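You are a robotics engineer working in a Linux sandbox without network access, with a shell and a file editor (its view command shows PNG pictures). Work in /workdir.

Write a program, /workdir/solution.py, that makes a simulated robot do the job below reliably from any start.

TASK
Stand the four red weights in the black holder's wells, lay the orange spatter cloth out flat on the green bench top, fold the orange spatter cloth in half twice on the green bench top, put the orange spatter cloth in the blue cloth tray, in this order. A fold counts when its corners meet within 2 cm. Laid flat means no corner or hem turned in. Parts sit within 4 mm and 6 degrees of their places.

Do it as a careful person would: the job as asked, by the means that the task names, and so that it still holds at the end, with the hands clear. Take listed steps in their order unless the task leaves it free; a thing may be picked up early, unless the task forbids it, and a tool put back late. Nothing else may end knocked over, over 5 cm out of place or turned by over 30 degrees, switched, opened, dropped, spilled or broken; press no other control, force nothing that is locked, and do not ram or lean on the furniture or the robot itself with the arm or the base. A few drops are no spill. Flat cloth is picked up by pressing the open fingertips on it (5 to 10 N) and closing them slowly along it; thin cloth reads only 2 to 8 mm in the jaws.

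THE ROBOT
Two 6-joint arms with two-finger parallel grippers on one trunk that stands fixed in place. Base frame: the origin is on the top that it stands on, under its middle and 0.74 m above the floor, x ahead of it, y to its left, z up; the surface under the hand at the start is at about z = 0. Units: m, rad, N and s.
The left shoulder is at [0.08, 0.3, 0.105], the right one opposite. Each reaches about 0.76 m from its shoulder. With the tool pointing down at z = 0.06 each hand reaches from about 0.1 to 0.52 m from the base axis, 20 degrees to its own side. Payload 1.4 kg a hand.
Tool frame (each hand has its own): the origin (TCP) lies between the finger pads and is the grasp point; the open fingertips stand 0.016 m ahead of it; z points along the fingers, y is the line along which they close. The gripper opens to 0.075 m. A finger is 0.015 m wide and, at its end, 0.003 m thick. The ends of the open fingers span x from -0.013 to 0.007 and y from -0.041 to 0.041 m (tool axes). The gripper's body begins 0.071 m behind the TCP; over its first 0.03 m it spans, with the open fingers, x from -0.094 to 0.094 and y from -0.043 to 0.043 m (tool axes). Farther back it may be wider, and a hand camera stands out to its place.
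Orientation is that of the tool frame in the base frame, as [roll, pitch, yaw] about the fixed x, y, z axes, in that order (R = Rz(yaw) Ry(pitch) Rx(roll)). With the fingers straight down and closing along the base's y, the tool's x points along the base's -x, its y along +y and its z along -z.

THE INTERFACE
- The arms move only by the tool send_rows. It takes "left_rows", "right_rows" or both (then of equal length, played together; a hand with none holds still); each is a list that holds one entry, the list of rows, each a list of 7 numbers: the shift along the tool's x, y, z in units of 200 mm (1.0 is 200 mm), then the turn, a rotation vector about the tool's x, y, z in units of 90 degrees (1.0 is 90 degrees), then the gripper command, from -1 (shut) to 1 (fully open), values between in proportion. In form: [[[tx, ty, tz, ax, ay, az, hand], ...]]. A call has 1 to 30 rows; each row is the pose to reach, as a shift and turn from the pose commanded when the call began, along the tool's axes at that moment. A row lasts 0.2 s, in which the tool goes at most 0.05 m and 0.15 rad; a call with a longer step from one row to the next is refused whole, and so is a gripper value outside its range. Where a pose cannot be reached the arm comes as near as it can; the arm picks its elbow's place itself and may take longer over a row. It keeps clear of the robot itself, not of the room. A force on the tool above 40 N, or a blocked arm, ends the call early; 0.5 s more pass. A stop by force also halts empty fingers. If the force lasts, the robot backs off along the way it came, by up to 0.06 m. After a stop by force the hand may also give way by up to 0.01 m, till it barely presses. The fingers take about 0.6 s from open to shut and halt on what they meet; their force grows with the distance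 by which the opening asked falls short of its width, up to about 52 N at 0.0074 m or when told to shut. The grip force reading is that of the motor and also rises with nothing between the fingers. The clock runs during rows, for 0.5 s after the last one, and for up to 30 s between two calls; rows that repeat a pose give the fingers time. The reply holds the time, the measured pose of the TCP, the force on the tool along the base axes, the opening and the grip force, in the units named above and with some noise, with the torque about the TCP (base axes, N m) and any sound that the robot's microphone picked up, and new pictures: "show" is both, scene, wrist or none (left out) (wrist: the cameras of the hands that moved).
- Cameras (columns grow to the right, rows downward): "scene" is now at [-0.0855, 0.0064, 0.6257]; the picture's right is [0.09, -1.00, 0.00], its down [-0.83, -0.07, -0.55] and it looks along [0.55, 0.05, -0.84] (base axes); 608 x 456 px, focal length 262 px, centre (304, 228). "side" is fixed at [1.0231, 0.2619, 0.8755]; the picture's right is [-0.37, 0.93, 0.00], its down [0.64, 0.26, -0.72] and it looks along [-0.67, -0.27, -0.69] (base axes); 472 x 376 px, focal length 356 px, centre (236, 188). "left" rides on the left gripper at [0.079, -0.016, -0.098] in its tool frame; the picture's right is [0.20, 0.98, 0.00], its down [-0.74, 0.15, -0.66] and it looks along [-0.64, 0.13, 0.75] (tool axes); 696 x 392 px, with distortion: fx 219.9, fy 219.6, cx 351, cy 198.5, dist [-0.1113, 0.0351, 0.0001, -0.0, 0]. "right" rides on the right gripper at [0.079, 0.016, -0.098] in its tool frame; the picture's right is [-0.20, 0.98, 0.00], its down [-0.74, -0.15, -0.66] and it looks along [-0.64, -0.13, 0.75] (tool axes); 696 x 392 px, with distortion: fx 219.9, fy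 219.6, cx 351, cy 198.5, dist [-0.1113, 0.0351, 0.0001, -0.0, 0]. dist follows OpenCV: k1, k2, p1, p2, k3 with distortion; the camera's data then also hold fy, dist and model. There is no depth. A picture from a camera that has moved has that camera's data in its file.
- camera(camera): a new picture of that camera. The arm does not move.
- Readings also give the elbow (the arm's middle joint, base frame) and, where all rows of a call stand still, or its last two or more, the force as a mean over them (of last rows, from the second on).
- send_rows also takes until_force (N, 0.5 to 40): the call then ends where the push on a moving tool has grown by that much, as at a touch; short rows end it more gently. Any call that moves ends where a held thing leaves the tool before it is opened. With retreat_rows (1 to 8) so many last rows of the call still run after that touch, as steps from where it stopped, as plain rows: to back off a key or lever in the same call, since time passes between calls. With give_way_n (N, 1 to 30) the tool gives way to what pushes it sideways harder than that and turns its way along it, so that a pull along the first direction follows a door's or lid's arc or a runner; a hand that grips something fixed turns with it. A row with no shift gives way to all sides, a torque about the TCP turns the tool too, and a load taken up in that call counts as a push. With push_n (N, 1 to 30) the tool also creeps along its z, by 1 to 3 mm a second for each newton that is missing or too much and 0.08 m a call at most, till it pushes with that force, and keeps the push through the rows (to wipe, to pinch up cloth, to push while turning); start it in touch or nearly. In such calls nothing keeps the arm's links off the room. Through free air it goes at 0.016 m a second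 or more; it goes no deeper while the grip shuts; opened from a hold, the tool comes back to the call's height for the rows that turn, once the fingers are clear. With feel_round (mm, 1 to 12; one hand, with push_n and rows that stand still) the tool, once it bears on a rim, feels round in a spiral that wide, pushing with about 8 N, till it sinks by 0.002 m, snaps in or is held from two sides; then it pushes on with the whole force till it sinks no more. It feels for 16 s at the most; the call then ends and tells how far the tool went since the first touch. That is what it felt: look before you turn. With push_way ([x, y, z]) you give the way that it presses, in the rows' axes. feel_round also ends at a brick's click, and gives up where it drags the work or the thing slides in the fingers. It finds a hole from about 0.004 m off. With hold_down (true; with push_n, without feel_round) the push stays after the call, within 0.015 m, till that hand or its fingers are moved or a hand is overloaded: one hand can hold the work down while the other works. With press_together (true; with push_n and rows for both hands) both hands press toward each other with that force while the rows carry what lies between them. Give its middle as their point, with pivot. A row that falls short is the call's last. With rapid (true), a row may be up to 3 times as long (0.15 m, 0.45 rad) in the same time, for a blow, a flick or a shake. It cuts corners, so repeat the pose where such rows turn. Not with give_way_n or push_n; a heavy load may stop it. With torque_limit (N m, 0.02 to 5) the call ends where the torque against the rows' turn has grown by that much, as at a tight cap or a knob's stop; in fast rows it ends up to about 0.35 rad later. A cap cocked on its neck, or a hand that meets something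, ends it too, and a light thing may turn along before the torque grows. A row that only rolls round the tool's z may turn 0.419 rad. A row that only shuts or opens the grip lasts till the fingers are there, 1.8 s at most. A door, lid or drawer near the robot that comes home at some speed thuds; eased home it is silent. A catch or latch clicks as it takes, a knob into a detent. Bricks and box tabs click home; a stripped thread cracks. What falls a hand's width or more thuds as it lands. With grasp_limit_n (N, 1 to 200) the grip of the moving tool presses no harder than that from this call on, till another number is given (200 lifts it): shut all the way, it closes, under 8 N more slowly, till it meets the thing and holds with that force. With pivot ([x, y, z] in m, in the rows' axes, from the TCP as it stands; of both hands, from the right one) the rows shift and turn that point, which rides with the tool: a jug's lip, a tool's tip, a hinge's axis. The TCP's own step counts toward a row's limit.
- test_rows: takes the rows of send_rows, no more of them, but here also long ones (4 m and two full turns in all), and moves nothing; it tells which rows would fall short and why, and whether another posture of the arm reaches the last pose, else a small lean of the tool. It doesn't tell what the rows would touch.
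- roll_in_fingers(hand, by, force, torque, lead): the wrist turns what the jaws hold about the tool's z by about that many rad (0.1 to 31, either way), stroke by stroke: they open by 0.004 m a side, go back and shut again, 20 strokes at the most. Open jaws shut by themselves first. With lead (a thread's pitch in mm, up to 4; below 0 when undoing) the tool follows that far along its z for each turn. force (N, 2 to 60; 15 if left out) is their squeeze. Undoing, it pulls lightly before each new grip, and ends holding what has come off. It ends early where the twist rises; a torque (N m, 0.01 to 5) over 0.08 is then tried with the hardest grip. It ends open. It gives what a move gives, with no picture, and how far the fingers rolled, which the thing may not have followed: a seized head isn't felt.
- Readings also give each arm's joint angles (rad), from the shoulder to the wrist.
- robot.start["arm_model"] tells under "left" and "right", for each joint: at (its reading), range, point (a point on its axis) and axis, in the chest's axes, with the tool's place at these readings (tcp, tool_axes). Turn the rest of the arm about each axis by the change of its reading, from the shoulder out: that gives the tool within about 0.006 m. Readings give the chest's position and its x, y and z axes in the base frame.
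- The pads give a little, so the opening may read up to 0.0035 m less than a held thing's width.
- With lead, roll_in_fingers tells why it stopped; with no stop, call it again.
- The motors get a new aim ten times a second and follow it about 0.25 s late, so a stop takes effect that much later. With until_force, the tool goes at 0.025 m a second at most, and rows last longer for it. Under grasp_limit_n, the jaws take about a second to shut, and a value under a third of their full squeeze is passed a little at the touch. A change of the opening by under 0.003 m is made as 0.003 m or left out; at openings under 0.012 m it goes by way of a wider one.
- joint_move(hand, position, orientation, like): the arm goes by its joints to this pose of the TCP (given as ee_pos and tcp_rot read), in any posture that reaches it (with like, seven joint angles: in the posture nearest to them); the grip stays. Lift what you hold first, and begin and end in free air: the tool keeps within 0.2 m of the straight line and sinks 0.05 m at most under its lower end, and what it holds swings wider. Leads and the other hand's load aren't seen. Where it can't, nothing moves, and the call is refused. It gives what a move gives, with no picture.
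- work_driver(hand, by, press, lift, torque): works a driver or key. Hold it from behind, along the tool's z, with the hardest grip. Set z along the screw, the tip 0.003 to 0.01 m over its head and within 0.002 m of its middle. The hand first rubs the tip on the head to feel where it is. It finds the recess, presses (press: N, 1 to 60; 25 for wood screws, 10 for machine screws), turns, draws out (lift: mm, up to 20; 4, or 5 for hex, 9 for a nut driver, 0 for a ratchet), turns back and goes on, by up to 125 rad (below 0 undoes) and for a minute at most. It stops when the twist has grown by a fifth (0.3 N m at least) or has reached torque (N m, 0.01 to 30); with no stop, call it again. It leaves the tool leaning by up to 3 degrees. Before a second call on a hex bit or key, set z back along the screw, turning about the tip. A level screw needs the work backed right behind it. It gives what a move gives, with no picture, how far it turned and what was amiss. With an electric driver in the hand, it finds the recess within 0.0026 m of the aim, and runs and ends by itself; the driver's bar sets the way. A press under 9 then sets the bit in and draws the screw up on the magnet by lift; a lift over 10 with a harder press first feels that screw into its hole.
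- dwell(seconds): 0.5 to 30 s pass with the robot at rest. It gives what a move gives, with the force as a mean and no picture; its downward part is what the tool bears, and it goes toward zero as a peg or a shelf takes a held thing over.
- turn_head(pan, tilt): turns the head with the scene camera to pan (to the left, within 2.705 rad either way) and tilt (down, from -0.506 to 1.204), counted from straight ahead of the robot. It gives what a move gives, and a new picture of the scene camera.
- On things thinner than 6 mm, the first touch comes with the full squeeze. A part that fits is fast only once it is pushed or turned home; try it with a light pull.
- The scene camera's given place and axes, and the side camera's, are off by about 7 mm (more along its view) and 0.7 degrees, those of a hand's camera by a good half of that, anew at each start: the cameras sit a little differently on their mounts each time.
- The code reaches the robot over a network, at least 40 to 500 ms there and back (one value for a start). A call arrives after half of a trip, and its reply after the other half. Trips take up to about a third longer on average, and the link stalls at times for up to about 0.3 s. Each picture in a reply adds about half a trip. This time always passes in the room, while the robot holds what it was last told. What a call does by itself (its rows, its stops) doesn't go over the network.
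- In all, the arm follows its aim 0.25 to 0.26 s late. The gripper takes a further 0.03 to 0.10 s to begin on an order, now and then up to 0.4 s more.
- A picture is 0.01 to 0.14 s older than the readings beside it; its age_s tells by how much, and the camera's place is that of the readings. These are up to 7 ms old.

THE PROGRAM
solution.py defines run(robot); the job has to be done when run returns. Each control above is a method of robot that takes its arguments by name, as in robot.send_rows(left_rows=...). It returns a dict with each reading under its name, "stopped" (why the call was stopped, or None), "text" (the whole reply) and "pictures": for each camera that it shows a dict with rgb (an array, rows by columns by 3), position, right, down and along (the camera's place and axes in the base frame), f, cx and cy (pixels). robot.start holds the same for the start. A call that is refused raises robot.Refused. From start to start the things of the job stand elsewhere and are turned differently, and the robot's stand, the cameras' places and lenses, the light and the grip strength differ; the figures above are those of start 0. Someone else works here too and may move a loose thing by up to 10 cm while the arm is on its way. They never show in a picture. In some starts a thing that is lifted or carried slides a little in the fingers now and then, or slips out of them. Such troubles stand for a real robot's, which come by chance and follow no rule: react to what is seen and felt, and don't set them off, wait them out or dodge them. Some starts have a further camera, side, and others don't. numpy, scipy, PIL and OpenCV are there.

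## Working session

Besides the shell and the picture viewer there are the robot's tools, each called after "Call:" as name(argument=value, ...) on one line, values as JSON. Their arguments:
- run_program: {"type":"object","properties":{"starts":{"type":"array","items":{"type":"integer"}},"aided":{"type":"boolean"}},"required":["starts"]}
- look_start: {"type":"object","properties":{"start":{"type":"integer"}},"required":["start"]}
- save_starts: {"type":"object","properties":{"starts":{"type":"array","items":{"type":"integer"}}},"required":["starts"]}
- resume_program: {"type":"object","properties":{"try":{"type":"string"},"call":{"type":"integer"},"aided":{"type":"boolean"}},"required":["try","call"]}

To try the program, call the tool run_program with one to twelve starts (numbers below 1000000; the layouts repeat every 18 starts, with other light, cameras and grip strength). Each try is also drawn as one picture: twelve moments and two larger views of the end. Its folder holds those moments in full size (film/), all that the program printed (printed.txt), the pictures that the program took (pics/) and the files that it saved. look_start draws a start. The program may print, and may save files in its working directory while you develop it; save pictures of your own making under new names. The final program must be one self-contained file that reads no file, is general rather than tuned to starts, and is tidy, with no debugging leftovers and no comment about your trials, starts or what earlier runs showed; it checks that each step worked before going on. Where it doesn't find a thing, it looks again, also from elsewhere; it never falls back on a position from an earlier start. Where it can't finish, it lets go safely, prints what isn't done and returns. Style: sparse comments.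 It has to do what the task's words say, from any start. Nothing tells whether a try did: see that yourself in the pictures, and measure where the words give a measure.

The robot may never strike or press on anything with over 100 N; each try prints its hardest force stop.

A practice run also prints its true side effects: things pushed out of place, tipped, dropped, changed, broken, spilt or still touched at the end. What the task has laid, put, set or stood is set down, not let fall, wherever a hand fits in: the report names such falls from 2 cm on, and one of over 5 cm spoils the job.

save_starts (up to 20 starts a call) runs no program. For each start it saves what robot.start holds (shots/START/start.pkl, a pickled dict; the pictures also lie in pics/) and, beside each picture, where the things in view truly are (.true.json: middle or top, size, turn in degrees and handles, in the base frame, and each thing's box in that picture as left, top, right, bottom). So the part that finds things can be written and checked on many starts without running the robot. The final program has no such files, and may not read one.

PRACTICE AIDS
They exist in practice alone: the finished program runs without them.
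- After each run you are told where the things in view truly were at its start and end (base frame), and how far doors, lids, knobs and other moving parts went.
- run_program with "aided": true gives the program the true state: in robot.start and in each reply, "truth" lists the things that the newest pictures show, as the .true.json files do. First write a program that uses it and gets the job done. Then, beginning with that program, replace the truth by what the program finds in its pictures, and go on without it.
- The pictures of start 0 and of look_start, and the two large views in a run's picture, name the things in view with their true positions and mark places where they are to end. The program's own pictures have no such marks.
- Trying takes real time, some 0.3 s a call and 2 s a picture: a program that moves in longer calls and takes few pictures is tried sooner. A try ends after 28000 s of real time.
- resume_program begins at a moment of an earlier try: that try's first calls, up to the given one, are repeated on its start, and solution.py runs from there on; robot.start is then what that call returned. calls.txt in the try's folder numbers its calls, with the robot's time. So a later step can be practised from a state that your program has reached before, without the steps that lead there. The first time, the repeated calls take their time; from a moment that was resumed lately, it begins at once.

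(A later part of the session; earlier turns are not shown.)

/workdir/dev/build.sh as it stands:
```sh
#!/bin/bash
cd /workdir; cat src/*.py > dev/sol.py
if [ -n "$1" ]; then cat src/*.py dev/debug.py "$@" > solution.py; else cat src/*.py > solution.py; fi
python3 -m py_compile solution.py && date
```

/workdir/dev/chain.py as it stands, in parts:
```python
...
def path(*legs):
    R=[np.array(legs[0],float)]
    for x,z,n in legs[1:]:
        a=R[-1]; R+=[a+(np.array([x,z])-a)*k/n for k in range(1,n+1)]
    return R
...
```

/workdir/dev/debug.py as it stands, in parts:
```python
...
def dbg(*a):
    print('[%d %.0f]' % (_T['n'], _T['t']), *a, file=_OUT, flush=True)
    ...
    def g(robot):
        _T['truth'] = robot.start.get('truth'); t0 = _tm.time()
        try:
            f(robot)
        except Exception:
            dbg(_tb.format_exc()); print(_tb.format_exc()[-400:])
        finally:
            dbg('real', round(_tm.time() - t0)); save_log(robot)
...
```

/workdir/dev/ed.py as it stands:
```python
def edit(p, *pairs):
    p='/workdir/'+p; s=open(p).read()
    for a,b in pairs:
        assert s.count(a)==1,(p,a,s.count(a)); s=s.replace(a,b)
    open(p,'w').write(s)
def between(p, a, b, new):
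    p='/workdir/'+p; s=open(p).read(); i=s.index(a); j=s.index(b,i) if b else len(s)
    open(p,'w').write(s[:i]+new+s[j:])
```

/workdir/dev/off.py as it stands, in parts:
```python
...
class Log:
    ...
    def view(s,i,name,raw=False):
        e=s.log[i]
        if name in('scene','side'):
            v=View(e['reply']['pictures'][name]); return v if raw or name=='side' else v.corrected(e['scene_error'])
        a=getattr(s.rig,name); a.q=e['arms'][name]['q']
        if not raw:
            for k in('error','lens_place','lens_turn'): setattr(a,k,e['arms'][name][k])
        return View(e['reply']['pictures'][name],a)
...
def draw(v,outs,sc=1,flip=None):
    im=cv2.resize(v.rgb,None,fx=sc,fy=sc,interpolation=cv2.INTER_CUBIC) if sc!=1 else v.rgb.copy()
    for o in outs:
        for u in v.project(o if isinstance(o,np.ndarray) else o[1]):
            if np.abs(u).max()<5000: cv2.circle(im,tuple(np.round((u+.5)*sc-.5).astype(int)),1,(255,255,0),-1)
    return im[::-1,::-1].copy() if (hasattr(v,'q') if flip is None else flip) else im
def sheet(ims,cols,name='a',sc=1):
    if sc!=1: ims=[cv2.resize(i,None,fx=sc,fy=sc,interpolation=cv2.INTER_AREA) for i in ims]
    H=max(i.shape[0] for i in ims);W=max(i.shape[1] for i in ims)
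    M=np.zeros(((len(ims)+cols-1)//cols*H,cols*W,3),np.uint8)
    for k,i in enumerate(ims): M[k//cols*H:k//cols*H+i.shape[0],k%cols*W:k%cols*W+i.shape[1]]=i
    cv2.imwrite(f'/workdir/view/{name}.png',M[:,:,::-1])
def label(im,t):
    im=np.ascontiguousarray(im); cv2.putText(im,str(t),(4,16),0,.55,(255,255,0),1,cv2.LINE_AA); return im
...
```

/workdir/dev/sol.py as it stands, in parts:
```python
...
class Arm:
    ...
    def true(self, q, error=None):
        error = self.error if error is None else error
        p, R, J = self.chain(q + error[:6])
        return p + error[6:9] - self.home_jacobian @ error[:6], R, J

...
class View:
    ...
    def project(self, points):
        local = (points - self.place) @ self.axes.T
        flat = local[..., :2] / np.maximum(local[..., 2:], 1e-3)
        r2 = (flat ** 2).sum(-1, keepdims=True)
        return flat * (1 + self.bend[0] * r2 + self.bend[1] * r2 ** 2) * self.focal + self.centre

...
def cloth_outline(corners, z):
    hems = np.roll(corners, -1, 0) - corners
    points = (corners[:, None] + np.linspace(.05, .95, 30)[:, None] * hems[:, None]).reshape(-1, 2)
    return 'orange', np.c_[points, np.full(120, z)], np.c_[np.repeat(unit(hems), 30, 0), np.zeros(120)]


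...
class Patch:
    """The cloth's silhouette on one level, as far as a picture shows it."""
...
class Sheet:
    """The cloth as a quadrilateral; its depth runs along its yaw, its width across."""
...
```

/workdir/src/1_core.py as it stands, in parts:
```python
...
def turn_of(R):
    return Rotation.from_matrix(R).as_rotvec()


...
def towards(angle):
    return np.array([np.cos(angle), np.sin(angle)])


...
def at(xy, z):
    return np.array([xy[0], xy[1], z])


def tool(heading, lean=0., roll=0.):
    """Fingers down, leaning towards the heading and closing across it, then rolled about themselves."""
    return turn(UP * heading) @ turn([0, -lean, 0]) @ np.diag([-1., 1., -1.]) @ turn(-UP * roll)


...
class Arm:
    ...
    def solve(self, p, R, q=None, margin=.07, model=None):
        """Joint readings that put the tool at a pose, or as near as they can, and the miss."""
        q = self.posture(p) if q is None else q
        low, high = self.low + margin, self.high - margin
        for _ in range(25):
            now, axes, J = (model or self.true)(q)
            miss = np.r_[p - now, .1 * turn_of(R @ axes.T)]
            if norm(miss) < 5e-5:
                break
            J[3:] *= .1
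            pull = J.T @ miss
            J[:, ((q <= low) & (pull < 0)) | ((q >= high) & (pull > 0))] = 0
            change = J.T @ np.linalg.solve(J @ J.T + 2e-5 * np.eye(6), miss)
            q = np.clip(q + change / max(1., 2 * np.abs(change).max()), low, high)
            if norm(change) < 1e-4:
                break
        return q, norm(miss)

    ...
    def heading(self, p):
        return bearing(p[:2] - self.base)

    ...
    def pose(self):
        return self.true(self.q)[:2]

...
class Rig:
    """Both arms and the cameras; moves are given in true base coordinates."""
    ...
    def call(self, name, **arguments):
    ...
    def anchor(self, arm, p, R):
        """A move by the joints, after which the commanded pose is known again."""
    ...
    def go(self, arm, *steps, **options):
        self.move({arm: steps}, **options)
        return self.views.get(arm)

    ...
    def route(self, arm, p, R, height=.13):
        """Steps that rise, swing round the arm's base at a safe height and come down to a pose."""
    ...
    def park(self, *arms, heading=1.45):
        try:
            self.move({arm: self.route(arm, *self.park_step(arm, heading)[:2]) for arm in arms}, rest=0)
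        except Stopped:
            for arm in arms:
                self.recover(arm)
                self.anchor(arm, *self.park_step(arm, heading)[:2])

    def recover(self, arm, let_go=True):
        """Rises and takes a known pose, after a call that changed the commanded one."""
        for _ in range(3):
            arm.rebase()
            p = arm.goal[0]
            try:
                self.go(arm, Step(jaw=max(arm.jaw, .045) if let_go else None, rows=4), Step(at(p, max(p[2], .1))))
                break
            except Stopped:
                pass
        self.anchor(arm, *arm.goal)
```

```bash
cd /workdir && cat > dev/t_ctx.py <<'E'
from off import *
def ctx(d,n,before=4,after=1):
    L=Log('/workdir/runs/'+d)
    for e in L.log:
        if n-before<=e['n']<=n+after:
            r=e['reply']; s='%d %s t=%.1f %s'%(e['n'],e['name'],r.get('t',0),{k:v for k,v in e['kw'].items() if k!='show'} if e['name']!='joint_move' else '')
            for a in('left','right'):
                A=getattr(L.rig,a); A.error=e['arms'][a]['error']; p,R,_=A.true(e['arms'][a]['q']); g=A.true(e['arms'][a]['goal_q'])[0]
                if abs(p[1])<.45 and a+'_width' in r: s+=' | %s %s g%s w%.4f gf%.0f F%s'%(a[0],p.round(3),g.round(3),r[a+'_width'],r[a+'_grip_force'],r[a+'_contact_force'])
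            print(s,(r.get('stopped') or '')[:30])
for x in sys.argv[1:]:
    d,n=x.split(':'); print('==',x); ctx(d,int(n))
E
cd dev && python3 t_ctx.py 032_start2:248 032_start3:155 032_start5:80 032_start6:205 032_start8:205 032_start5:133 032_start2:102 032_start8:240| sed 's/  */ /g'; sed -n 245,250p ../runs/032_start2/calls.txt | cut -c1-300; grep -n "^\[24[78] " ../runs/032_start2/dbg.txt | cut -c1-400
```

```text
== 032_start2:248
244 send_rows t=626.3 {} 
245 camera t=0.0 {'camera': 'scene'} 
246 send_rows t=634.1 {} | l [0.393 0.088 0.128] g[ 0.175 -0.138 0.066] w0.0200 gf0 F[-4.8, 3.7, -3.8] 
247 send_rows t=637.3 {} | l [ 0.176 -0.134 0.063] g[ 0.175 -0.138 0.066] w0.0750 gf0 F[-0.8, 7.3, -1.8] 
248 send_rows t=638.5 {} | l [ 0.173 -0.123 0.029] g[ 0.172 -0.133 0.016] w0.0398 gf0 F[-0.3, 6.4, -1.4] stopped in row 3 (left hand): 
249 send_rows t=640.5 {} | l [ 0.172 -0.116 0.095] g[ 0.172 -0.118 0.098] w0.0460 gf0 F[1.1, -6.6, 0.9] 
== 032_start3:155
151 send_rows t=425.5 {} 
152 camera t=0.0 {'camera': 'scene'} 
153 send_rows t=432.1 {} | l [0.476 0.357 0.128] g[0.51 0.163 0.066] w0.0200 gf0 F[-7.2, -0.2, -2.5] | r [ 0.488 -0.364 0.13 ] g[ 0.523 -0.167 0.067] w0.0200 gf0 F[-6.9, 2.2, -3.4] 
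154 send_rows t=435.2 {} | l [0.507 0.164 0.06 ] g[0.51 0.163 0.066] w0.0750 gf0 F[-7.1, 2.1, -2.3] | r [ 0.521 -0.166 0.059] g[ 0.523 -0.167 0.067] w0.0746 gf0 F[-2.1, -0.4, -1.0] 
155 send_rows t=437.5 {} | l [0.517 0.168 0.02 ] g[0.519 0.168 0.016] w0.0419 gf0 F[-1.7, -0.4, 2.3] | r [ 0.534 -0.184 0.026] g[ 0.538 -0.182 0.017] w0.0416 gf0 F[-1.4, -0.8, 0.3] stopped in row 5 (right hand):
156 send_rows t=440.2 {} | l [0.506 0.173 0.098] g[0.51 0.171 0.098] w0.0450 gf0 F[4.5, -1.0, 0.6] | r [ 0.535 -0.184 0.026] g[ 0.534 -0.184 0.026] w0.0416 gf0 F[-1.1, -0.4, 0.4] 
== 032_start5:80
76 send_rows t=202.2 {} 
77 camera t=0.0 {'camera': 'scene'} 
78 send_rows t=209.9 {} | l [ 0.35 -0.12 0.06] g[ 0.349 -0.119 0.067] w0.0750 gf0 F[-4.6, 4.6, -3.2] 
79 send_rows t=210.9 {} | l [ 0.348 -0.117 0.06 ] g[ 0.349 -0.119 0.067] w0.0750 gf0 F[-3.4, 3.6, -1.5] 
80 send_rows t=212.5 {} | l [ 0.344 -0.112 0.033] g[ 0.349 -0.119 0.017] w0.0420 gf0 F[-4.4, 7.0, -1.4] stopped in row 3 (left hand): 
81 send_rows t=214.9 {} | l [ 0.327 -0.089 0.044] g[ 0.329 -0.09 0.047] w0.0449 gf0 F[-3.6, 4.7, -1.3] 
== 032_start6:205
201 send_rows t=528.0 {} | l [0.205 0.283 0.056] g[0.207 0.282 0.057] w0.0200 gf0 F[-0.7, -1.0, -1.8] | r [0.211 0.059 0.055] g[0.208 0.062 0.056] w0.0200 gf0 F[0.4, -0.7, -2.2] 
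202 send_rows t=534.0 {} 
203 camera t=0.0 {'camera': 'scene'} 
204 send_rows t=542.4 {} | l [0.538 0.366 0.06 ] g[0.541 0.368 0.067] w0.0750 gf0 F[-4.8, -1.4, -2.1] | r [0.561 0.014 0.058] g[0.565 0.013 0.067] w0.0750 gf0 F[1.0, 0.1, 2.1] 
205 send_rows t=543.7 {} | l [0.544 0.375 0.042] g[0.551 0.381 0.017] w0.0432 gf0 F[-2.2, 0.0, -2.0] | r [0.561 0.015 0.029] g[0.565 0.013 0.017] w0.0605 gf0 F[-5.0, -3.8, -1.2] stopped in row 3 (right hand):
206 send_rows t=545.8 {} | l [0.539 0.375 0.098] g[0.542 0.375 0.099] w0.0432 gf0 F[2.5, 1.0, -0.3] | r [0.56 0.015 0.03 ] g[0.561 0.015 0.029] w0.0605 gf0 F[-2.3, -2.8, -1.1] 
== 032_start8:205
201 send_rows t=494.6 {} | l [0.253 0.298 0.099] g[0.25 0.303 0.1 ] w0.0020 gf44 F[1.8, 0.3, 1.0] 
202 send_rows t=496.9 {} | l [0.253 0.298 0.099] g[0.25 0.303 0.1 ] w0.0020 gf44 F[2.2, 0.6, 0.8] 
203 camera t=0.0 {'camera': 'scene'} 
204 send_rows t=503.3 {} | l [0.252 0.298 0.099] g[0.25 0.303 0.1 ] w0.0020 gf44 F[1.5, 0.6, 0.4] | r [0.417 0.047 0.063] g[0.423 0.046 0.067] w0.0746 gf0 F[-6.7, -6.2, -2.9] 
205 send_rows t=504.5 {} | l [0.252 0.298 0.099] g[0.25 0.303 0.1 ] w0.0020 gf44 F[-0.1, 0.4, -0.4] | r [0.412 0.043 0.032] g[0.423 0.046 0.017] w0.0357 gf0 F[-4.7, -4.9, -1.5] stopped in row 3 (right hand):
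206 send_rows t=506.9 {} | l [0.252 0.298 0.099] g[0.25 0.303 0.1 ] w0.0020 gf43 F[-1.0, 0.8, 0.3] | r [0.408 0.04 0.091] g[0.411 0.042 0.099] w0.0457 gf0 F[3.1, 2.9, -0.4] 
== 032_start5:133
129 camera t=0.0 {'camera': 'scene'} 
130 send_rows t=344.2 {} | l [0.37 0.112 0.439] g[0.373 0.115 0.435] w0.0013 gf56 F[1.2, -0.1, -2.9] | r [ 0.369 -0.238 0.435] g[ 0.373 -0.243 0.435] w0.0017 gf56 F[1.5, 2.1, 3.7] 
131 send_rows t=349.7 {'rapid': True} | l [0.636 0.108 0.045] g[0.638 0.115 0.035] w0.0013 gf56 F[6.9, -3.1, 1.1] | r [ 0.633 -0.235 0.027] g[ 0.638 -0.243 0.035] w0.0017 gf56 F[6.5, 0.6, -0.4] 
132 camera t=0.0 {'camera': 'scene'} 
133 send_rows t=353.0 {} | l [0.619 0.115 0.061] g[0.603 0.124 0.055] w0.0552 gf0 F[8.2, -2.5, 0.1] | r [ 0.604 -0.24 0.042] g[ 0.573 -0.245 0.019] w0.0547 gf0 F[2.2, 0.3, 2.6] stopped in row 8 (right hand):
134 send_rows t=355.4 {} | l [0.584 0.123 0.027] g[ 0.547 0.133 -0.02 ] w0.0549 gf0 F[-5.1, 1.4, 4.7] | r [ 0.608 -0.239 0.038] g[ 0.604 -0.24 0.042] w0.0547 gf0 F[-2.2, -0.5, 0.0] 
== 032_start2:102
98 send_rows t=247.8 {} | l [0.252 0.299 0.097] g[0.25 0.303 0.1 ] w0.0029 gf51 F[1.0, 0.4, 0.7] | r [ 0.443 -0.011 0.02 ] g[ 0.447 -0.007 0.017] w0.0356 gf0 F[1.4, 2.1, 9.2] 
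99 send_rows t=249.7 {} | l [0.252 0.299 0.097] g[0.25 0.303 0.1 ] w0.0029 gf51 F[1.8, 0.3, 0.3] | r [ 0.452 -0.005 0.02 ] g[ 0.451 -0.004 0.017] w0.0356 gf0 F[-3.9, -2.0, 6.0] 
100 send_rows t=251.7 {'grasp_limit_n': 40.0} | l [0.252 0.299 0.097] g[0.25 0.303 0.1 ] w0.0029 gf51 F[1.5, -0.1, -0.1] | r [ 0.452 -0.006 0.02 ] g[ 0.451 -0.004 0.017] w0.0000 gf24 F[3.5, 3.0, 9.1] 
101 send_rows t=252.6 {'grasp_limit_n': 45.0} | l [0.252 0.299 0.097] g[0.25 0.303 0.1 ] w0.0029 gf51 F[1.5, 0.3, 0.4] | r [ 0.452 -0.006 0.02 ] g[ 0.451 -0.004 0.017] w0.0000 gf24 F[2.8, 2.6, 8.9] 
102 send_rows t=254.9 {'grasp_limit_n': 200.0} | l [0.252 0.299 0.097] g[0.25 0.303 0.1 ] w0.0029 gf51 F[1.4, -0.5, 0.8] | r [ 0.451 -0.004 0.021] g[ 0.451 -0.004 0.017] w0.0180 gf0 F[-0.8, -0.7, 0.7] 
103 send_rows t=257.1 {} | l [0.252 0.299 0.097] g[0.25 0.303 0.1 ] w0.0029 gf50 F[1.3, 0.0, 0.8] | r [ 0.446 -0.013 0.073] g[ 0.45 -0.006 0.098] w0.0460 gf0 F[4.3, 3.9, 0.7] 
== 032_start8:240
236 send_rows t=587.8 {} | l [0.577 0.193 0.019] g[0.582 0.197 0.017] w0.0420 gf0 F[0.6, -1.7, 6.1] | r [ 0.541 -0.171 0.023] g[ 0.547 -0.174 0.017] w0.0420 gf0 F[4.5, 2.1, 10.2] 
237 send_rows t=589.5 {} | l [0.587 0.195 0.02 ] g[0.588 0.202 0.017] w0.0420 gf0 F[-0.2, -1.3, 5.4] | r [ 0.554 -0.177 0.023] g[ 0.553 -0.177 0.017] w0.0418 gf0 F[7.6, 3.4, 11.1] 
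238 send_rows t=591.7 {'grasp_limit_n': 40.0} | l [0.587 0.195 0.019] g[0.588 0.202 0.017] w0.0000 gf38 F[0.0, -0.3, 5.4] | r [ 0.551 -0.179 0.023] g[ 0.553 -0.177 0.017] w0.0022 gf50 F[5.4, 1.7, 10.7] 
239 send_rows t=592.6 {'grasp_limit_n': 45.0} | l [0.587 0.195 0.019] g[0.588 0.202 0.017] w0.0000 gf38 F[-0.8, -0.6, 4.9] | r [ 0.551 -0.179 0.023] g[ 0.553 -0.177 0.017] w0.0022 gf50 F[4.8, 2.5, 10.1] 
240 send_rows t=594.4 {'grasp_limit_n': 200.0} | l [0.589 0.194 0.02 ] g[0.588 0.202 0.017] w0.0209 gf0 F[0.0, -0.8, 5.2] | r [ 0.551 -0.178 0.024] g[ 0.553 -0.177 0.017] w0.0213 gf0 F[-0.4, 0.1, 1.2] 
241 send_rows t=597.5 {} | l [0.586 0.196 0.085] g[0.586 0.195 0.098] w0.0457 gf0 F[4.1, -1.9, 0.5] | r [ 0.551 -0.178 0.024] g[ 0.551 -0.178 0.024] w0.0213 gf0 F[0.1, 0.5, 0.2] 
245 626.4 s camera
246 634.1 s send_rows
247 637.3 s send_rows
248 638.5 s send_rows
249 640.5 s send_rows
250 641.4 s joint_move
274:[247 637]    PINCH left [ 0.1727 -0.1328] facing -1 head -2.52 z [ 0.  0. -1.] [0.028 0.203 0.515 0.365]
275:[248 638] STOPPED stopped in row 3 (left hand): the force on the tool passed its limit at 40 N (the readings are from after the stop); the commanded pose is now the measured one
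276:[248 638] TEXT stops so far: 1, the hardest at 40 N
277:[248 638] !! Stopped stopped in row 3 (left hand): the force on the tool passed its limit at 40 N (the readings are from after the stop); the commanded pose is now the measured one
278:[248 638] > set_down [] 
279:[248 638] RECOVER stopped in row 3 (left hand): the force on the tool passed its limit at 40 N (the readings are from after the stop); the commanded pose is now the measured one
```

View /workdir/start0/pics/000_side.png

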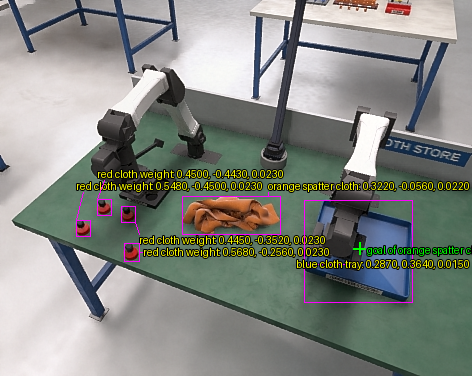

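```bash
cd /workdir && ls runs/032_start5 runs/032_start5/film | head -40; cat dev/e_map.py dev/e_map2.py; cat dev/lay.py
```

```text
runs/032_start5:
calls.txt
dbg.txt
film
film.png
log.pkl
pics
printed.txt
solution.py

runs/032_start5/film:
00_0s.png
01_40s.png
02_77s.png
03_120s.png
04_173s.png
05_260s.png
06_329s.png
07_415s.png
08_448s.png
09_525s.png
10_583s.png
11_637s.png
import re
@guarded
def run(robot):
    rig, b = resumed(robot); A, B = rig.arms
    def test(poses):
        kw = {}
        for a, P in poses.items():
            p, R = a.aim
            kw[a.name + '_rows'] = [[[*(R.T @ (q - p) / .2).tolist(), *(turn_of(R.T @ Q) / (np.pi / 2)).tolist(), 0.] for q, Q in P]]
        try: return rig.call('test_rows', **kw)['text']
        except robot.Refused as e: return 'REFUSED ' + str(e)
    rig.move({a: rig.route(a, np.array([.3, a.side * .18, .1]), tool(-a.side * .8)) for a in rig.arms})
    ds = np.arange(.32, .03, -.01)
    for x, ang in ((.3, 0), (.3, .6), (.3, -1.)):
      e = towards(np.pi / 2 + ang)
      for yaw in (0, .4, .8, 1.2, 1.57):
        for lean in (0, .3, .6, .9):
            P = {a: [(at([x, 0] + a.side * d / 2 * e, .016), turn(UP * ang) @ turn([-a.side * lean, 0, 0]) @ tool(-a.side * yaw)) for d in ds] for a in rig.arms}
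            t = test(P); m = re.findall(r'\(row (\d+): ([^;]*)', t)
            dbg('MAP', ang, yaw, lean, [('%.2f' % ds[int(k) - 1], w[8:]) for k, w in m], t[:60] if not m else '')
import re
@guarded
def run(robot):
    rig, b = resumed(robot); h = Hands(rig); A, B = rig.arms
    def test(a, P):
        p, R = a.aim; P = [a.chain(a.solve(q, Q, None, -.2)[0])[:2] for q, Q in P]
        kw = {a.name + '_rows': [[[*(R.T @ (q - p) / .2).tolist(), *(turn_of(R.T @ Q) / (np.pi / 2)).tolist(), 0.] for q, Q in P]]}
        try: return rig.call('test_rows', **kw)['text']
        except robot.Refused as e: return 'REFUSED ' + str(e)
    ds = np.arange(.25, .08, -.01)
    def show(t):
        m = re.findall(r'\(row (\d+): ([^;]*)', t); return [('%.2f' % ds[int(k) - 1], w[-9:]) for k, w in m]
    first = True
    for phi, z, fl, tilt in ((0, .05, -.1, 0), (0, .05, .15, 0), (15, .05, -.1, 0), (30, .05, -.1, 0), (45, .05, -.1, 0), (0, .14, 0, 0), (20, .14, 0, .1), (20, .24, -.2, .4), (45, .25, -.1, .4), (70, .25, 0, .5), (90, .25, .1, .5)):
        u = towards(np.pi + np.radians(phi)); c = np.array([.35, .03]) + phi / 90 * np.array([.1, .07]); p = at(c - .09 * u, z)
        R = held(u, -1, fl, tilt, across(u))
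        first and rig.go(B, *rig.route(B, np.array([.27, -.2, .13]), tool(.4, .3)))
        rig.go(A, *(rig.route(A, p, R) if first else [Step(p, R)]))
        out = []
        for nl in (.3, .5, .7):
            t = test(B, [(p + at(d * u, 0), held(-u, 1, nl, tilt * phi / 90, across(u))) for d in ds]); out.append(show(t))
            if first: dbg(t)
            first = False
        dbg('MAP', phi, z, fl, tilt, A.reaches(p, R), out)
import json,glob,numpy as np
LAY=[]
for s in range(18):
    T={}
    for f in glob.glob(f'/workdir/shots/{s}/pics/*.true.json'):
        for t in json.load(open(f))['things']: T[t['name']]=t
    tr=T['cloth tray']; b=[t for n,t in T.items() if 'bench' in n][0]
    LAY.append(dict(tray=np.r_[tr['top'][:2],np.radians(tr['yaw'])],holder=np.r_[np.add(b['top'][:2],[.075,-.36]),0],far=b['top'][0]+.36))
if __name__=='__main__':
    import cv2
    ims=[]
    for s,l in enumerate(LAY):
        im=np.full((260,420,3),255,np.uint8); P=lambda p:(int(240-p[1]*330),int(225-p[0]*330))
        def box(c,h,col):
            R=np.array([[np.cos(c[2]),-np.sin(c[2])],[np.sin(c[2]),np.cos(c[2])]]); K=c[:2]+np.array([[1,1],[1,-1],[-1,-1],[-1,1]])*h@R.T
            cv2.polylines(im,[np.array([P(k) for k in K])],True,col,1); return K
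        K=box(l['tray'],.14,(255,0,0)); H=box(l['holder'],.072,(0,0,0)); lo,hi=H[:,1].max(),K[:,1].min()
        box(np.array([l['far']-.225,(lo+hi)/2,0]),.205,(0,128,255)); cv2.line(im,P([l['far'],.7]),P([l['far'],-.5]),(0,150,0))
        for y in(-.3,0,.3): cv2.circle(im,P([.06*(y!=0),y]),16,(99,99,99))
        cv2.putText(im,'%d lane %.2f..%.2f w%.2f mid %.2f'%(s,lo,hi,hi-lo,(lo+hi)/2),(4,14),0,.5,(0,0,0)); ims.append(im)
    cv2.imwrite('/workdir/view/a.png',np.vstack([np.hstack((ims+[im*0]*2)[k:k+4]) for k in range(0,20,4)]))
```

```bash
cd /workdir && cat > /tmp/p.py <<'E'
import sys; sys.path.insert(0,'dev')
from ed import *
edit('src/1_core.py',("""            pull = J.T @ miss
            J[:, ((q <= low) & (pull < 0)) | ((q >= high) & (pull > 0))] = 0
            change = J.T @ np.linalg.solve(J @ J.T + 2e-5 * np.eye(6), miss)
""","""            for _ in range(3):
                change = J.T @ np.linalg.solve(J @ J.T + 2e-5 * np.eye(6), miss)
                blocked = ((q <= low) & (change < 0)) | ((q >= high) & (change > 0))
                if not blocked.any():
                    break
                J[:, blocked] = 0
"""))
E
python3 /tmp/p.py
cat > dev/e_map3.py <<'E'
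import re, pickle
@guarded
def run(robot):
    rig = Rig(robot); A, B = rig.arms
    for arm in rig.arms:
        p = arm.pose[0]; rig.anchor(arm, at(p, .14), tool(arm.heading(p), .2))
    rig.park(A, B)
    rig.go(A, *rig.route(A, np.array([.28, .08, .1]), tool(-.8)))
    def test(a, P):
        p, R = a.aim
        kw = {a.name + '_rows': [[[*(R.T @ (q - p) / .2).tolist(), *(turn_of(R.T @ Q) / (np.pi / 2)).tolist(), 1.] for q, Q in P]]}
        try: return rig.call('test_rows', **kw)['text']
        except robot.Refused as e: return 'REFUSED ' + str(e)
    ds = np.arange(.25, .045, -.01); out = []
    for name, c, bs in (('pole', np.zeros(2), (-.7, 0, .5, 1.)), ('other', B.base, (1., 1.4)), ('own', A.base, (-1.2, -.6, 0, .5))):
        for b in bs:
            for z in (.016, .08):
                for lean in (0, .4, -.3):
                    for roll in (-1.8, -1.2, -.6, 0, .6, 1.2, 1.8):
                        if z > .02 and lean: continue
                        P = [at(c + d * towards(b), z) for d in ds]
                        P = [(p, tool(A.heading(p), lean, roll)) for p in P]
                        t = test(A, P); m = re.findall(r'\(row (\d+): ([^;]*)', t)
                        out.append((name, b, z, lean, roll, P, m, t))
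                        dbg('MAP', name, b, z, lean, roll, [('%.2f' % ds[int(k) - 1], w[8:]) for k, w in m], t[:60] if not m else '')
    pickle.dump(out, open('map.pkl', 'wb'))
E
dev/build.sh dev/e_map3.py
```

```text
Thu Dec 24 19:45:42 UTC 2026
```

Call:
run_program(starts=[0])

```text
start 0: the program ran to its end; ended at 108 s after 284 calls; force stops 0; side effects: none; picture: runs/033_start0/film.png
truly, at the start (base frame, m): red cloth weight middle [0.548, -0.45, 0.023], turned 55.0 degrees; red cloth weight middle [0.45, -0.443, 0.023], turned -7.0 degrees; red cloth weight middle [0.445, -0.352, 0.023], turned 62.0 degrees; red cloth weight middle [0.568, -0.256, 0.023], turned -40.0 degrees; orange spatter cloth middle [0.322, -0.056, 0.022], its own corners [[0.328, -0.189, 0.001], [0.403, -0.066, 0.002], [0.209, 0.06, 0.001], [0.334, -0.161, 0.05]], 19% lying open; green bench top top [0.235, 0.0, 0.0], turned 90.0 degrees; cloth tray top [0.287, 0.364, 0.004], turned 91.0 degrees; blue cloth tray middle [0.287, 0.364, 0.015], turned 91.0 degrees
truly, at the end (base frame, m): red cloth weight middle [0.548, -0.45, 0.023], turned 55.0 degrees; red cloth weight middle [0.45, -0.443, 0.023], turned -7.0 degrees; red cloth weight middle [0.445, -0.352, 0.023], turned 62.0 degrees; red cloth weight middle [0.568, -0.256, 0.023], turned -40.0 degrees; orange spatter cloth middle [0.322, -0.056, 0.022], its own corners [[0.328, -0.189, 0.001], [0.403, -0.066, 0.002], [0.209, 0.06, 0.001], [0.334, -0.161, 0.05]], 19% lying open; green bench top top [0.235, 0.0, 0.0], turned 90.0 degrees; cloth tray top [0.287, 0.364, 0.004], turned 91.0 degrees; blue cloth tray middle [0.287, 0.364, 0.015], turned 91.0 degrees
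```

```bash
cd /workdir && grep MAP runs/033_start0/dbg.txt | sed "s/.*MAP //; s/would meet the robot's body/BODY/g; s/can't take that pose from this posture/POST/g" | python3 -c "
import sys,re,collections
T=collections.OrderedDict()
for l in sys.stdin:
    f=l.split(' ',5); m=re.findall(r\"\('([\d.]+)', .([^)]*).\)\",f[5])
    T.setdefault(tuple(f[:4]),[]).append(' '.join(a[1:]+b[:4] for a,b in m) or '-')
for k,v in T.items(): print('%-22s'%' '.join(k),' | '.join('%-8s'%x for x in v))
"; python3 -c "
import pickle;o=pickle.load(open('runs/033_start0/map.pkl','rb'));print(o[3][-1][:700])"
```

```text
pole -0.7 0.016 0      .14BODY  | .11BODY  | .25at i  | .25at i  | .25at i  | .06BODY  | .09BODY 
pole -0.7 0.016 0.4    .17BODY  | .13BODY  | .12BODY  | .10BODY  | .15BODY  | .12BODY  | .09BODY 
pole -0.7 0.016 -0.3   .25at i  | .25at i  | .25at i  | .25at i  | .25at i  | .25at i  | .25at i 
pole -0.7 0.08 0       .11BODY  | .25at i  | .25at i  | .25at i  | .25at i  | .25at i  | .06BODY 
pole 0 0.016 0         .12BODY  | .14BODY  | .11BODY  | .10BODY  | .08BODY  | .10BODY  | .05BODY 
pole 0 0.016 0.4       .13BODY  | .15BODY  | .12BODY  | .10BODY  | .09BODY  | .06BODY  | .10BODY 
pole 0 0.016 -0.3      .12BODY  | .13BODY  | .11BODY  | .10BODY  | .08BODY  | .09BODY  | .05BODY 
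pole 0 0.08 0          .09BODY  | .11BODY  | .08BODY  | .07BODY  | .06BODY  | .08BODY  | -       
pole 0.5 0.016 0       .13BODY  | .12BODY  | .13BODY  | .11BODY  | .10BODY  | .08BODY  | .11BODY 
pole 0.5 0.016 0.4     .13BODY  | .10BODY  | .13BODY  | .10BODY  | .09BODY  | .08BODY  | .05BODY 
pole 0.5 0.016 -0.3    .13BODY  | .13BODY  | .13BODY  | .11BODY  | .10BODY  | .11BODY  | .11BODY 
pole 0.5 0.08 0        .11BODY  | .09BODY  | .11BODY  | .08BODY  | .07BODY  | .06BODY  | .09BODY 
pole 1.0 0.016 0       .25BODY  | .25BODY  | .25BODY  | .25BODY  | .11BODY  | .25BODY  | .25BODY 
pole 1.0 0.016 0.4     .25BODY  | .25BODY  | .25BODY  | .25BODY  | .25BODY  | .25BODY  | .25BODY 
pole 1.0 0.016 -0.3    .25BODY  | .25BODY  | .25BODY  | .25BODY  | .12BODY  | .11BODY  | .25BODY 
pole 1.0 0.08 0        .25BODY  | .12BODY  | .10BODY  | .25BODY  | .08BODY  | .07BODY  | .25BODY 
other 1.0 0.016 0      .17BODY  | .15woul  | .17BODY  | .16at i  | .15at i  | .12at i  | .09at i 
other 1.0 0.016 0.4    .15BODY  | .11BODY  | .14BODY  | .15BODY  | .14BODY  | .11BODY  | .07BODY 
other 1.0 0.016 -0.3   .24at i  | .25at i  | .25at i  | .25at i  | .25at i  | .25at i  | .24at i 
other 1.0 0.08 0       .14at i  | .17at i  | .20at i  | .21at i  | .20at i  | .17at i  | .14at i 
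other 1.4 0.016 0      .25BODY  | .25BODY  | .17BODY  | .18BODY  | .18BODY  | .16BODY  | .15BODY 
other 1.4 0.016 0.4    .25BODY  | .25BODY  | .25BODY  | .14BODY  | .25BODY  | .25BODY  | .14BODY 
other 1.4 0.016 -0.3   .25BODY  | .22BODY  | .22at i  | .23BODY  | .22at i  | .20at i  | .18at i 
other 1.4 0.08 0       .11at i  | .14at i  | .16at i  | .16at i  | .16at i  | .14at i  | .11at i 
own -1.2 0.016 0       .17BODY  | .16BODY  | .14BODY  | .16BODY  | .09BODY  | .14BODY  | .16BODY 
own -1.2 0.016 0.4     .20BODY  | .18BODY  | .18BODY  | .19BODY  | .14BODY  | .16BODY  | .19BODY 
own -1.2 0.016 -0.3    .15BODY  | .14BODY  | .13BODY  | .12BODY  | .08BODY  | .13BODY  | .14BODY 
own -1.2 0.08 0        .12BODY  | .11BODY  | .11BODY  | .12BODY  | .08BODY  | .11BODY  | .12BODY 
own -0.6 0.016 0       .14BODY  | .12BODY  | .14BODY  | .16BODY  | .09BODY  | .12BODY  | .13BODY 
own -0.6 0.016 0.4     .18BODY  | .15BODY  | .18BODY  | .19BODY  | .14BODY  | .12BODY  | .14BODY 
own -0.6 0.016 -0.3    .12BODY  | .10BODY  | .11BODY  | .12BODY  | .06BODY  | .10BODY  | .11BODY 
own -0.6 0.08 0        .12BODY  | .11BODY  | .11BODY  | .12BODY  | .08BODY  | .11BODY  | .12BODY 
own 0 0.016 0          .13BODY  | .11BODY  | .14BODY  | .16BODY  | .09BODY  | .12BODY  | .13BODY 
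own 0 0.016 0.4        .14BODY  | .12BODY  | .18BODY  | .19BODY  | .14BODY  | .12BODY  | .14BODY 
own 0 0.016 -0.3       .11BODY  | .10BODY  | .11BODY  | .12BODY  | .06BODY  | .10BODY  | .11BODY 
own 0 0.08 0           .12BODY  | .11BODY  | .11BODY  | .12BODY  | .08BODY  | .11BODY  | .12BODY 
own 0.5 0.016 0        .13BODY  | .11BODY  | .14BODY  | .16BODY  | .10BODY  | .12BODY  | .14BODY 
own 0.5 0.016 0.4      .14BODY  | .12BODY  | .18BODY  | .19BODY  | .14BODY  | .14BODY  | .17BODY 
own 0.5 0.016 -0.3     .11BODY  | .10BODY  | .11BODY  | .12BODY  | .09BODY  | .10BODY  | .11BODY 
own 0.5 0.08 0         .12BODY  | .11BODY  | .11BODY  | .12BODY  | .08BODY  | .11BODY  | .12BODY 
left hand would fall short: row 1, 18, 19, 20, 21 (row 1: joint 4 at its end (1 is at the shoulder); short by 0.017 m and 0.035 rad; no clear posture reaches the last pose from here)
```

```bash
cd /workdir && grep -A14 "> fold_once" runs/032_start1/dbg.txt | grep -v "^ " | cut -c1-220 | sed 's/  */ /g'; grep "^\[2\(59\|74\) " runs/032_start1/dbg.txt | cut -c1-200| sed 's/  */ /g';  echo; sed -n '/^\[145 /,/^\[160 /p' runs/032_start4/dbg.txt | cut -c1-220 | sed 's/  */ /g'; cd dev; python3 - <<'E'
from off import *
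import t_ctx
t_ctx.ctx('032_start1',266,6,7); t_ctx.ctx('032_start4',152,6,6)
E
```

```text
[259 646] > fold_once [<<run_path>.Sheet object at 0x7fef39f0c380>] 
[261 654] fit [ 0.0016 0.0019 -0.0087 -0.0037 0.0006 0.0008 0.0012 -0.0012] [41]
[261 654] fit [ 0.0127 -0.0037 0.0011 -0.0027 -0.0023 0.0087 0.0001 0. ] [36]
[261 654] > strip_place [] 
[261 654] < strip_place [[ 0.335 -0.0154] 0]
[261 654] PINCH left [0.3758 0.183 ] facing 1 head -1.57 z [ 0. 0. -1.] [0.446 0.426 0.21 0.199]
[261 654] PINCH right [ 0.3694 -0.1972] facing 1 head 1.57 z [ 0. 0. -1.] [0.215 0.184 0.447 0.443]
[267 664] held [('left', 0.0022), ('right', 0.0019)]
[268 667] held [('left', 0.0022), ('right', 0.0019)]
[268 667] > lay_fold [0.3902 [ 0.335 -0.0172] 0] 
[269 671] held [('left', 0.0022), ('right', 0.0019)]
[270 677] held [('left', 0.0022), ('right', 0.0019)]
[274 692] fit [ 0.3095 -0.3111 0.0025] [78]
[274 692] fit [0.2633 0.352 0.0232] [62]
[274 692] TRUE [[0.447, -0.223, 0.007], [0.43, -0.228, 0.001], [0.444, 0.185, 0.001], [0.433, 0.187, 0.008]] 0.5 gaps [ 13 19 408 410 413 415]
[259 646] fit [ 0.3096 -0.3111 0.0019] [80]
[259 646] fit [0.2633 0.3522 0.0213] [61]
[259 646] TRUE [[0.584, -0.211, 0.008], [0.185, -0.198, 0.014], [0.167, 0.201, 0.001], [0.574, 0.196, 0.006]] 0.98 gaps [399 400 407 407 554 586]
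[259 646] fit [ 0.168 -0.2091 0.5782 -0.2106 0.5767 0.1993 0.1666 0.1992] [119]
[259 646] SHEET c [ 0.3724 -0.0053] yaw 0.00 d [0.4103 0.4102] w [0.4099 0.4084] flaw 0.0157 area 0.989
[259 646] > shift [<<run_path>.Sheet object at 0x7fef39f0c380> [ 0.36 -0.0154] 0 0.02] 
[259 646] < shift False
[259 646] > fold_once [<<run_path>.Sheet object at 0x7fef39f0c380>] 
[274 692] fit [ 0.3095 -0.3111 0.0025] [78]
[274 692] fit [0.2633 0.352 0.0232] [62]
[274 692] TRUE [[0.447, -0.223, 0.007], [0.43, -0.228, 0.001], [0.444, 0.185, 0.001], [0.433, 0.187, 0.008]] 0.5 gaps [ 13 19 408 410 413 415]
[274 692] fit [ 0.2465 -0.2245 0.4451 -0.2278 0.4427 0.191 0.2369 0.1912] [113]
[274 692] SHEET c [ 0.3428 -0.0175] yaw 0.01 d [0.1986 0.2059] w [0.4189 0.4157] flaw 0.0098 area 0.499
[274 692] > fold_again [<<run_path>.Sheet object at 0x7fef3a5c7750> left 0.2] 

[145 367] fit [ 0.3092 -0.361 0.0039] [80]
[145 367] fit [0.3248 0.3649 0.5128] [78]
[145 367] TRUE [[0.155, -0.257, 0.001], [0.569, -0.266, 0.003], [0.582, 0.146, 0.001], [0.17, 0.148, 0.001]] 0.98 gaps [405 412 412 414 575 587]
[145 367] fit [ 0.1519 -0.2563 0.5634 -0.2644 0.5769 0.1437 0.1649 0.1459] [117]
[145 367] SHEET c [ 0.3643 -0.0578] yaw -0.02 d [0.4116 0.412 ] w [0.4083 0.4024] flaw 0.0111 area 0.972
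[145 367] > shift [<<run_path>.Sheet object at 0x7f06842a5d00> [ 0.358 -0.0578] 0 0.02] 
[145 367] < shift False
[145 367] > fold_once [<<run_path>.Sheet object at 0x7f06842a5d00>] 
[147 376] fit [-0.0404 -0.0108 -0.0212 0.0001 0.0126 -0.0083 -0.0001 0.0001] [35]
[147 376] fit [-0.0094 0.0083 -0.0003 -0.0022 0.0056 -0.0013 -0. 0. ] [35]
[147 376] > strip_place [] 
[147 376] < strip_place [[ 0.335 -0.0728] 0]
[147 376] PINCH left [0.3667 0.1286] facing 1 head -1.59 z [ 0. 0. -1.] [0.44 0.443 0.216 0.198]
[147 376] PINCH right [ 0.3563 -0.2463] facing 1 head 1.55 z [ 0. 0. -1.] [0.202 0.214 0.453 0.436]
[152 385] held [('left', 0.0022), ('right', 0.0023)]
[153 388] held [('left', 0.0022), ('right', 0.0023)]
[153 388] > lay_fold [0.385 [ 0.335 -0.0738] 0] 
[154 392] held [('left', 0.0022), ('right', 0.0023)]
[155 398] held [('left', 0.0022), ('right', 0.0023)]
[159 407] fit [ 0.3091 -0.3611 0.0033] [61]
[159 407] fit [0.3247 0.3649 0.5128] [78]
[159 407] TRUE [[0.425, -0.278, 0.002], [0.455, -0.273, 0.003], [0.453, 0.142, 0.001], [0.422, 0.135, 0.001]] 0.55 gaps [ 30 32 409 413 415 421]
[159 407] fit [ 0.2328 -0.278 0.4534 -0.2768 0.4515 0.1397 0.2328 0.1398] [120]
[159 407] SHEET c [ 0.3426 -0.0688] yaw 0.00 d [0.2206 0.2187] w [0.4165 0.4178] flaw 0.0093 area 0.532
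[159 407] > fold_again [<<run_path>.Sheet object at 0x7f06842a5260> left 0.4] 
[160 414] fit [ 0.0004 0.0039 0.0026 -0.0082 0.0049 0.0095 -0.001 0.0001] [8]
260 send_rows t=652.2 {} | l [0.372 0.221 0.129] g[0.372 0.18  0.066] w0.0200 gf0 F[-4.6, 1.1, -2.1] | r [ 0.372 -0.231  0.13 ] g[ 0.373 -0.191  0.066] w0.0200 gf0 F[-4.4, -1.1, -2.8] 
261 send_rows t=653.7 {} | l [0.37  0.177 0.064] g[0.372 0.18  0.066] w0.0751 gf0 F[1.0, -0.2, 0.4] | r [ 0.37  -0.191  0.063] g[ 0.373 -0.191  0.066] w0.0747 gf0 F[0.5, -1.0, 2.0] 
262 send_rows t=655.7 {} | l [0.373 0.18  0.014] g[0.376 0.182 0.016] w0.0400 gf0 F[0.4, -1.8, 11.7] | r [ 0.365 -0.196  0.018] g[ 0.369 -0.196  0.016] w0.0396 gf0 F[-0.7, 2.8, 16.0] 
263 send_rows t=657.7 {} | l [0.375 0.181 0.014] g[0.379 0.184 0.016] w0.0400 gf0 F[-1.1, -2.9, 11.0] | r [ 0.372 -0.194  0.018] g[ 0.375 -0.196  0.016] w0.0396 gf0 F[0.5, 3.1, 14.4] 
264 send_rows t=659.6 {} | l [0.375 0.181 0.013] g[0.379 0.184 0.016] w0.0400 gf0 F[-1.6, -2.8, 12.5] | r [ 0.371 -0.194  0.018] g[ 0.372 -0.197  0.016] w0.0396 gf0 F[1.9, 2.3, 16.6] 
265 send_rows t=661.8 {'grasp_limit_n': 40.0} | l [0.377 0.182 0.013] g[0.379 0.184 0.016] w0.0022 gf51 F[0.4, -2.2, 11.9] | r [ 0.369 -0.196  0.018] g[ 0.372 -0.197  0.016] w0.0022 gf47 F[0.9, 2.5, 17.5] 
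266 send_rows t=662.8 {'grasp_limit_n': 45.0} | l [0.377 0.182 0.013] g[0.379 0.184 0.016] w0.0022 gf51 F[-0.1, -1.9, 11.7] | r [ 0.369 -0.196  0.018] g[ 0.372 -0.197  0.016] w0.0022 gf48 F[0.4, 2.5, 17.1] 
267 send_rows t=664.1 {} | l [0.377 0.184 0.039] g[0.379 0.184 0.041] w0.0022 gf51 F[0.0, -0.6, -3.0] | r [ 0.372 -0.197  0.038] g[ 0.372 -0.197  0.041] w0.0019 gf47 F[-0.3, 1.0, -2.3] 
268 send_rows t=667.0 {} | l [0.42  0.185 0.267] g[0.423 0.188 0.27 ] w0.0022 gf51 F[0.5, -0.7, -1.9] | r [ 0.422 -0.199  0.27 ] g[ 0.423 -0.202  0.27 ] w0.0019 gf47 F[-0.1, 0.0, -1.5] 
269 send_rows t=671.0 {} | l [0.627 0.175 0.128] g[0.63  0.178 0.13 ] w0.0022 gf51 F[0.5, -1.0, 2.1] | r [ 0.627 -0.209  0.124] g[ 0.63  -0.212  0.13 ] w0.0019 gf47 F[0.2, 0.9, 2.4] 
270 send_rows t=677.1 {} | l [0.248 0.173 0.02 ] g[0.245 0.178 0.02 ] w0.0022 gf51 F[2.8, -2.7, -0.2] | r [ 0.249 -0.207  0.021] g[ 0.245 -0.212  0.02 ] w0.0019 gf47 F[3.1, 3.8, 0.2] 
271 send_rows t=684.4 {} | l [0.217 0.175 0.069] g[0.215 0.178 0.07 ] w0.0152 gf0 F[1.1, 0.6, -1.6] | r [ 0.217 -0.206  0.068] g[ 0.215 -0.212  0.07 ] w0.0152 gf0 F[1.5, -0.3, -1.7] 
272 send_rows t=690.9 {} 
273 send_rows t=691.9 {} 
146 send_rows t=373.8 {} | l [0.375 0.172 0.129] g[0.37  0.126 0.066] w0.0750 gf0 F[-4.3, 2.0, -2.8] | r [ 0.353 -0.277  0.129] g[ 0.358 -0.241  0.066] w0.0745 gf0 F[-3.7, -1.0, -2.3] 
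147 send_rows t=375.5 {} | l [0.368 0.124 0.064] g[0.37  0.126 0.066] w0.0750 gf0 F[0.6, 0.4, 1.6] | r [ 0.357 -0.242  0.064] g[ 0.358 -0.241  0.066] w0.0745 gf0 F[0.6, -0.9, 0.8] 
148 send_rows t=377.6 {} | l [0.363 0.127 0.017] g[0.367 0.128 0.016] w0.0402 gf1 F[1.9, -2.6, 14.7] | r [ 0.353 -0.245  0.018] g[ 0.356 -0.245  0.016] w0.0401 gf0 F[0.1, 2.8, 16.4] 
149 send_rows t=379.6 {} | l [0.368 0.126 0.016] g[0.37  0.128 0.016] w0.0400 gf0 F[-0.2, -1.7, 14.2] | r [ 0.357 -0.245  0.018] g[ 0.36  -0.245  0.016] w0.0401 gf0 F[1.3, 1.8, 16.0] 
150 send_rows t=382.4 {'grasp_limit_n': 40.0} | l [0.367 0.127 0.016] g[0.37  0.128 0.016] w0.0022 gf36 F[-2.8, -0.4, 14.1] | r [ 0.355 -0.246  0.018] g[ 0.36  -0.245  0.016] w0.0023 gf36 F[-0.7, 1.7, 16.4] 
151 send_rows t=383.4 {'grasp_limit_n': 45.0} | l [0.367 0.127 0.016] g[0.37  0.128 0.016] w0.0022 gf36 F[-2.9, -0.1, 13.1] | r [ 0.355 -0.246  0.018] g[ 0.36  -0.245  0.016] w0.0023 gf36 F[-0.3, 1.6, 17.0] 
152 send_rows t=384.8 {} | l [0.368 0.127 0.037] g[0.37  0.128 0.041] w0.0022 gf35 F[-0.4, 0.1, -2.8] | r [ 0.359 -0.246  0.039] g[ 0.36  -0.245  0.041] w0.0023 gf35 F[-0.5, 1.0, -2.3] 
153 send_rows t=387.9 {} | l [0.408 0.131 0.267] g[0.411 0.134 0.27 ] w0.0022 gf36 F[-0.2, 0.5, -2.0] | r [ 0.412 -0.25   0.269] g[ 0.411 -0.251  0.27 ] w0.0023 gf35 F[-2.1, -3.2, -2.3] 
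154 send_rows t=391.8 {} | l [0.626 0.117 0.126] g[0.628 0.119 0.13 ] w0.0022 gf36 F[-2.4, 0.3, 0.8] | r [ 0.627 -0.263  0.125] g[ 0.628 -0.266  0.13 ] w0.0023 gf36 F[0.6, 0.4, 2.4] 
155 send_rows t=397.7 {} | l [0.245 0.118 0.019] g[0.245 0.119 0.02 ] w0.0022 gf35 F[2.8, -3.2, -0.3] | r [ 0.246 -0.263  0.02 ] g[ 0.245 -0.266  0.02 ] w0.0023 gf35 F[2.6, 0.3, 1.5] 
156 send_rows t=399.9 {} | l [0.216 0.114 0.07 ] g[0.215 0.119 0.07 ] w0.0152 gf0 F[1.3, 1.0, -2.2] | r [ 0.217 -0.263  0.07 ] g[ 0.215 -0.266  0.07 ] w0.0154 gf0 F[3.2, -2.0, -1.8] 
157 send_rows t=406.4 {} 
158 send_rows t=407.4 {} 
```

```bash
cd /workdir/dev && cat > t_f1.py <<'E'
from off import *
ims=[]
for s,n0,n1 in ((1,259,261),(4,145,147)):
    L=Log('/workdir/runs/032_start%d'%s)
    j=[i for i,e in enumerate(L.log) if e['n']==n0][0]; sv=L.view(j,'scene'); S=Sheet(sv,Patch(sv))
    i=[i for i,e in enumerate(L.log) if e['n']==n1][0]
    T=np.array([t for t in L.log[j]['reply']['truth'] if 'spatter' in t['name']][0]['own_corners'])
    for cam in ('left','right'):
        v=L.view(i,cam); im=draw(v,[cloth_outline(S.corners,.002)])
        for u in v.project(T):
            cv2.circle(im,tuple((np.array(im.shape[1::-1])-1-np.round(u)).astype(int)),3,(255,255,255),1)
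        ims.append(label(im,'%d %s'%(s,cam)))
sheet(ims,2)
E
python3 t_f1.py
```

```text
(no output)
```

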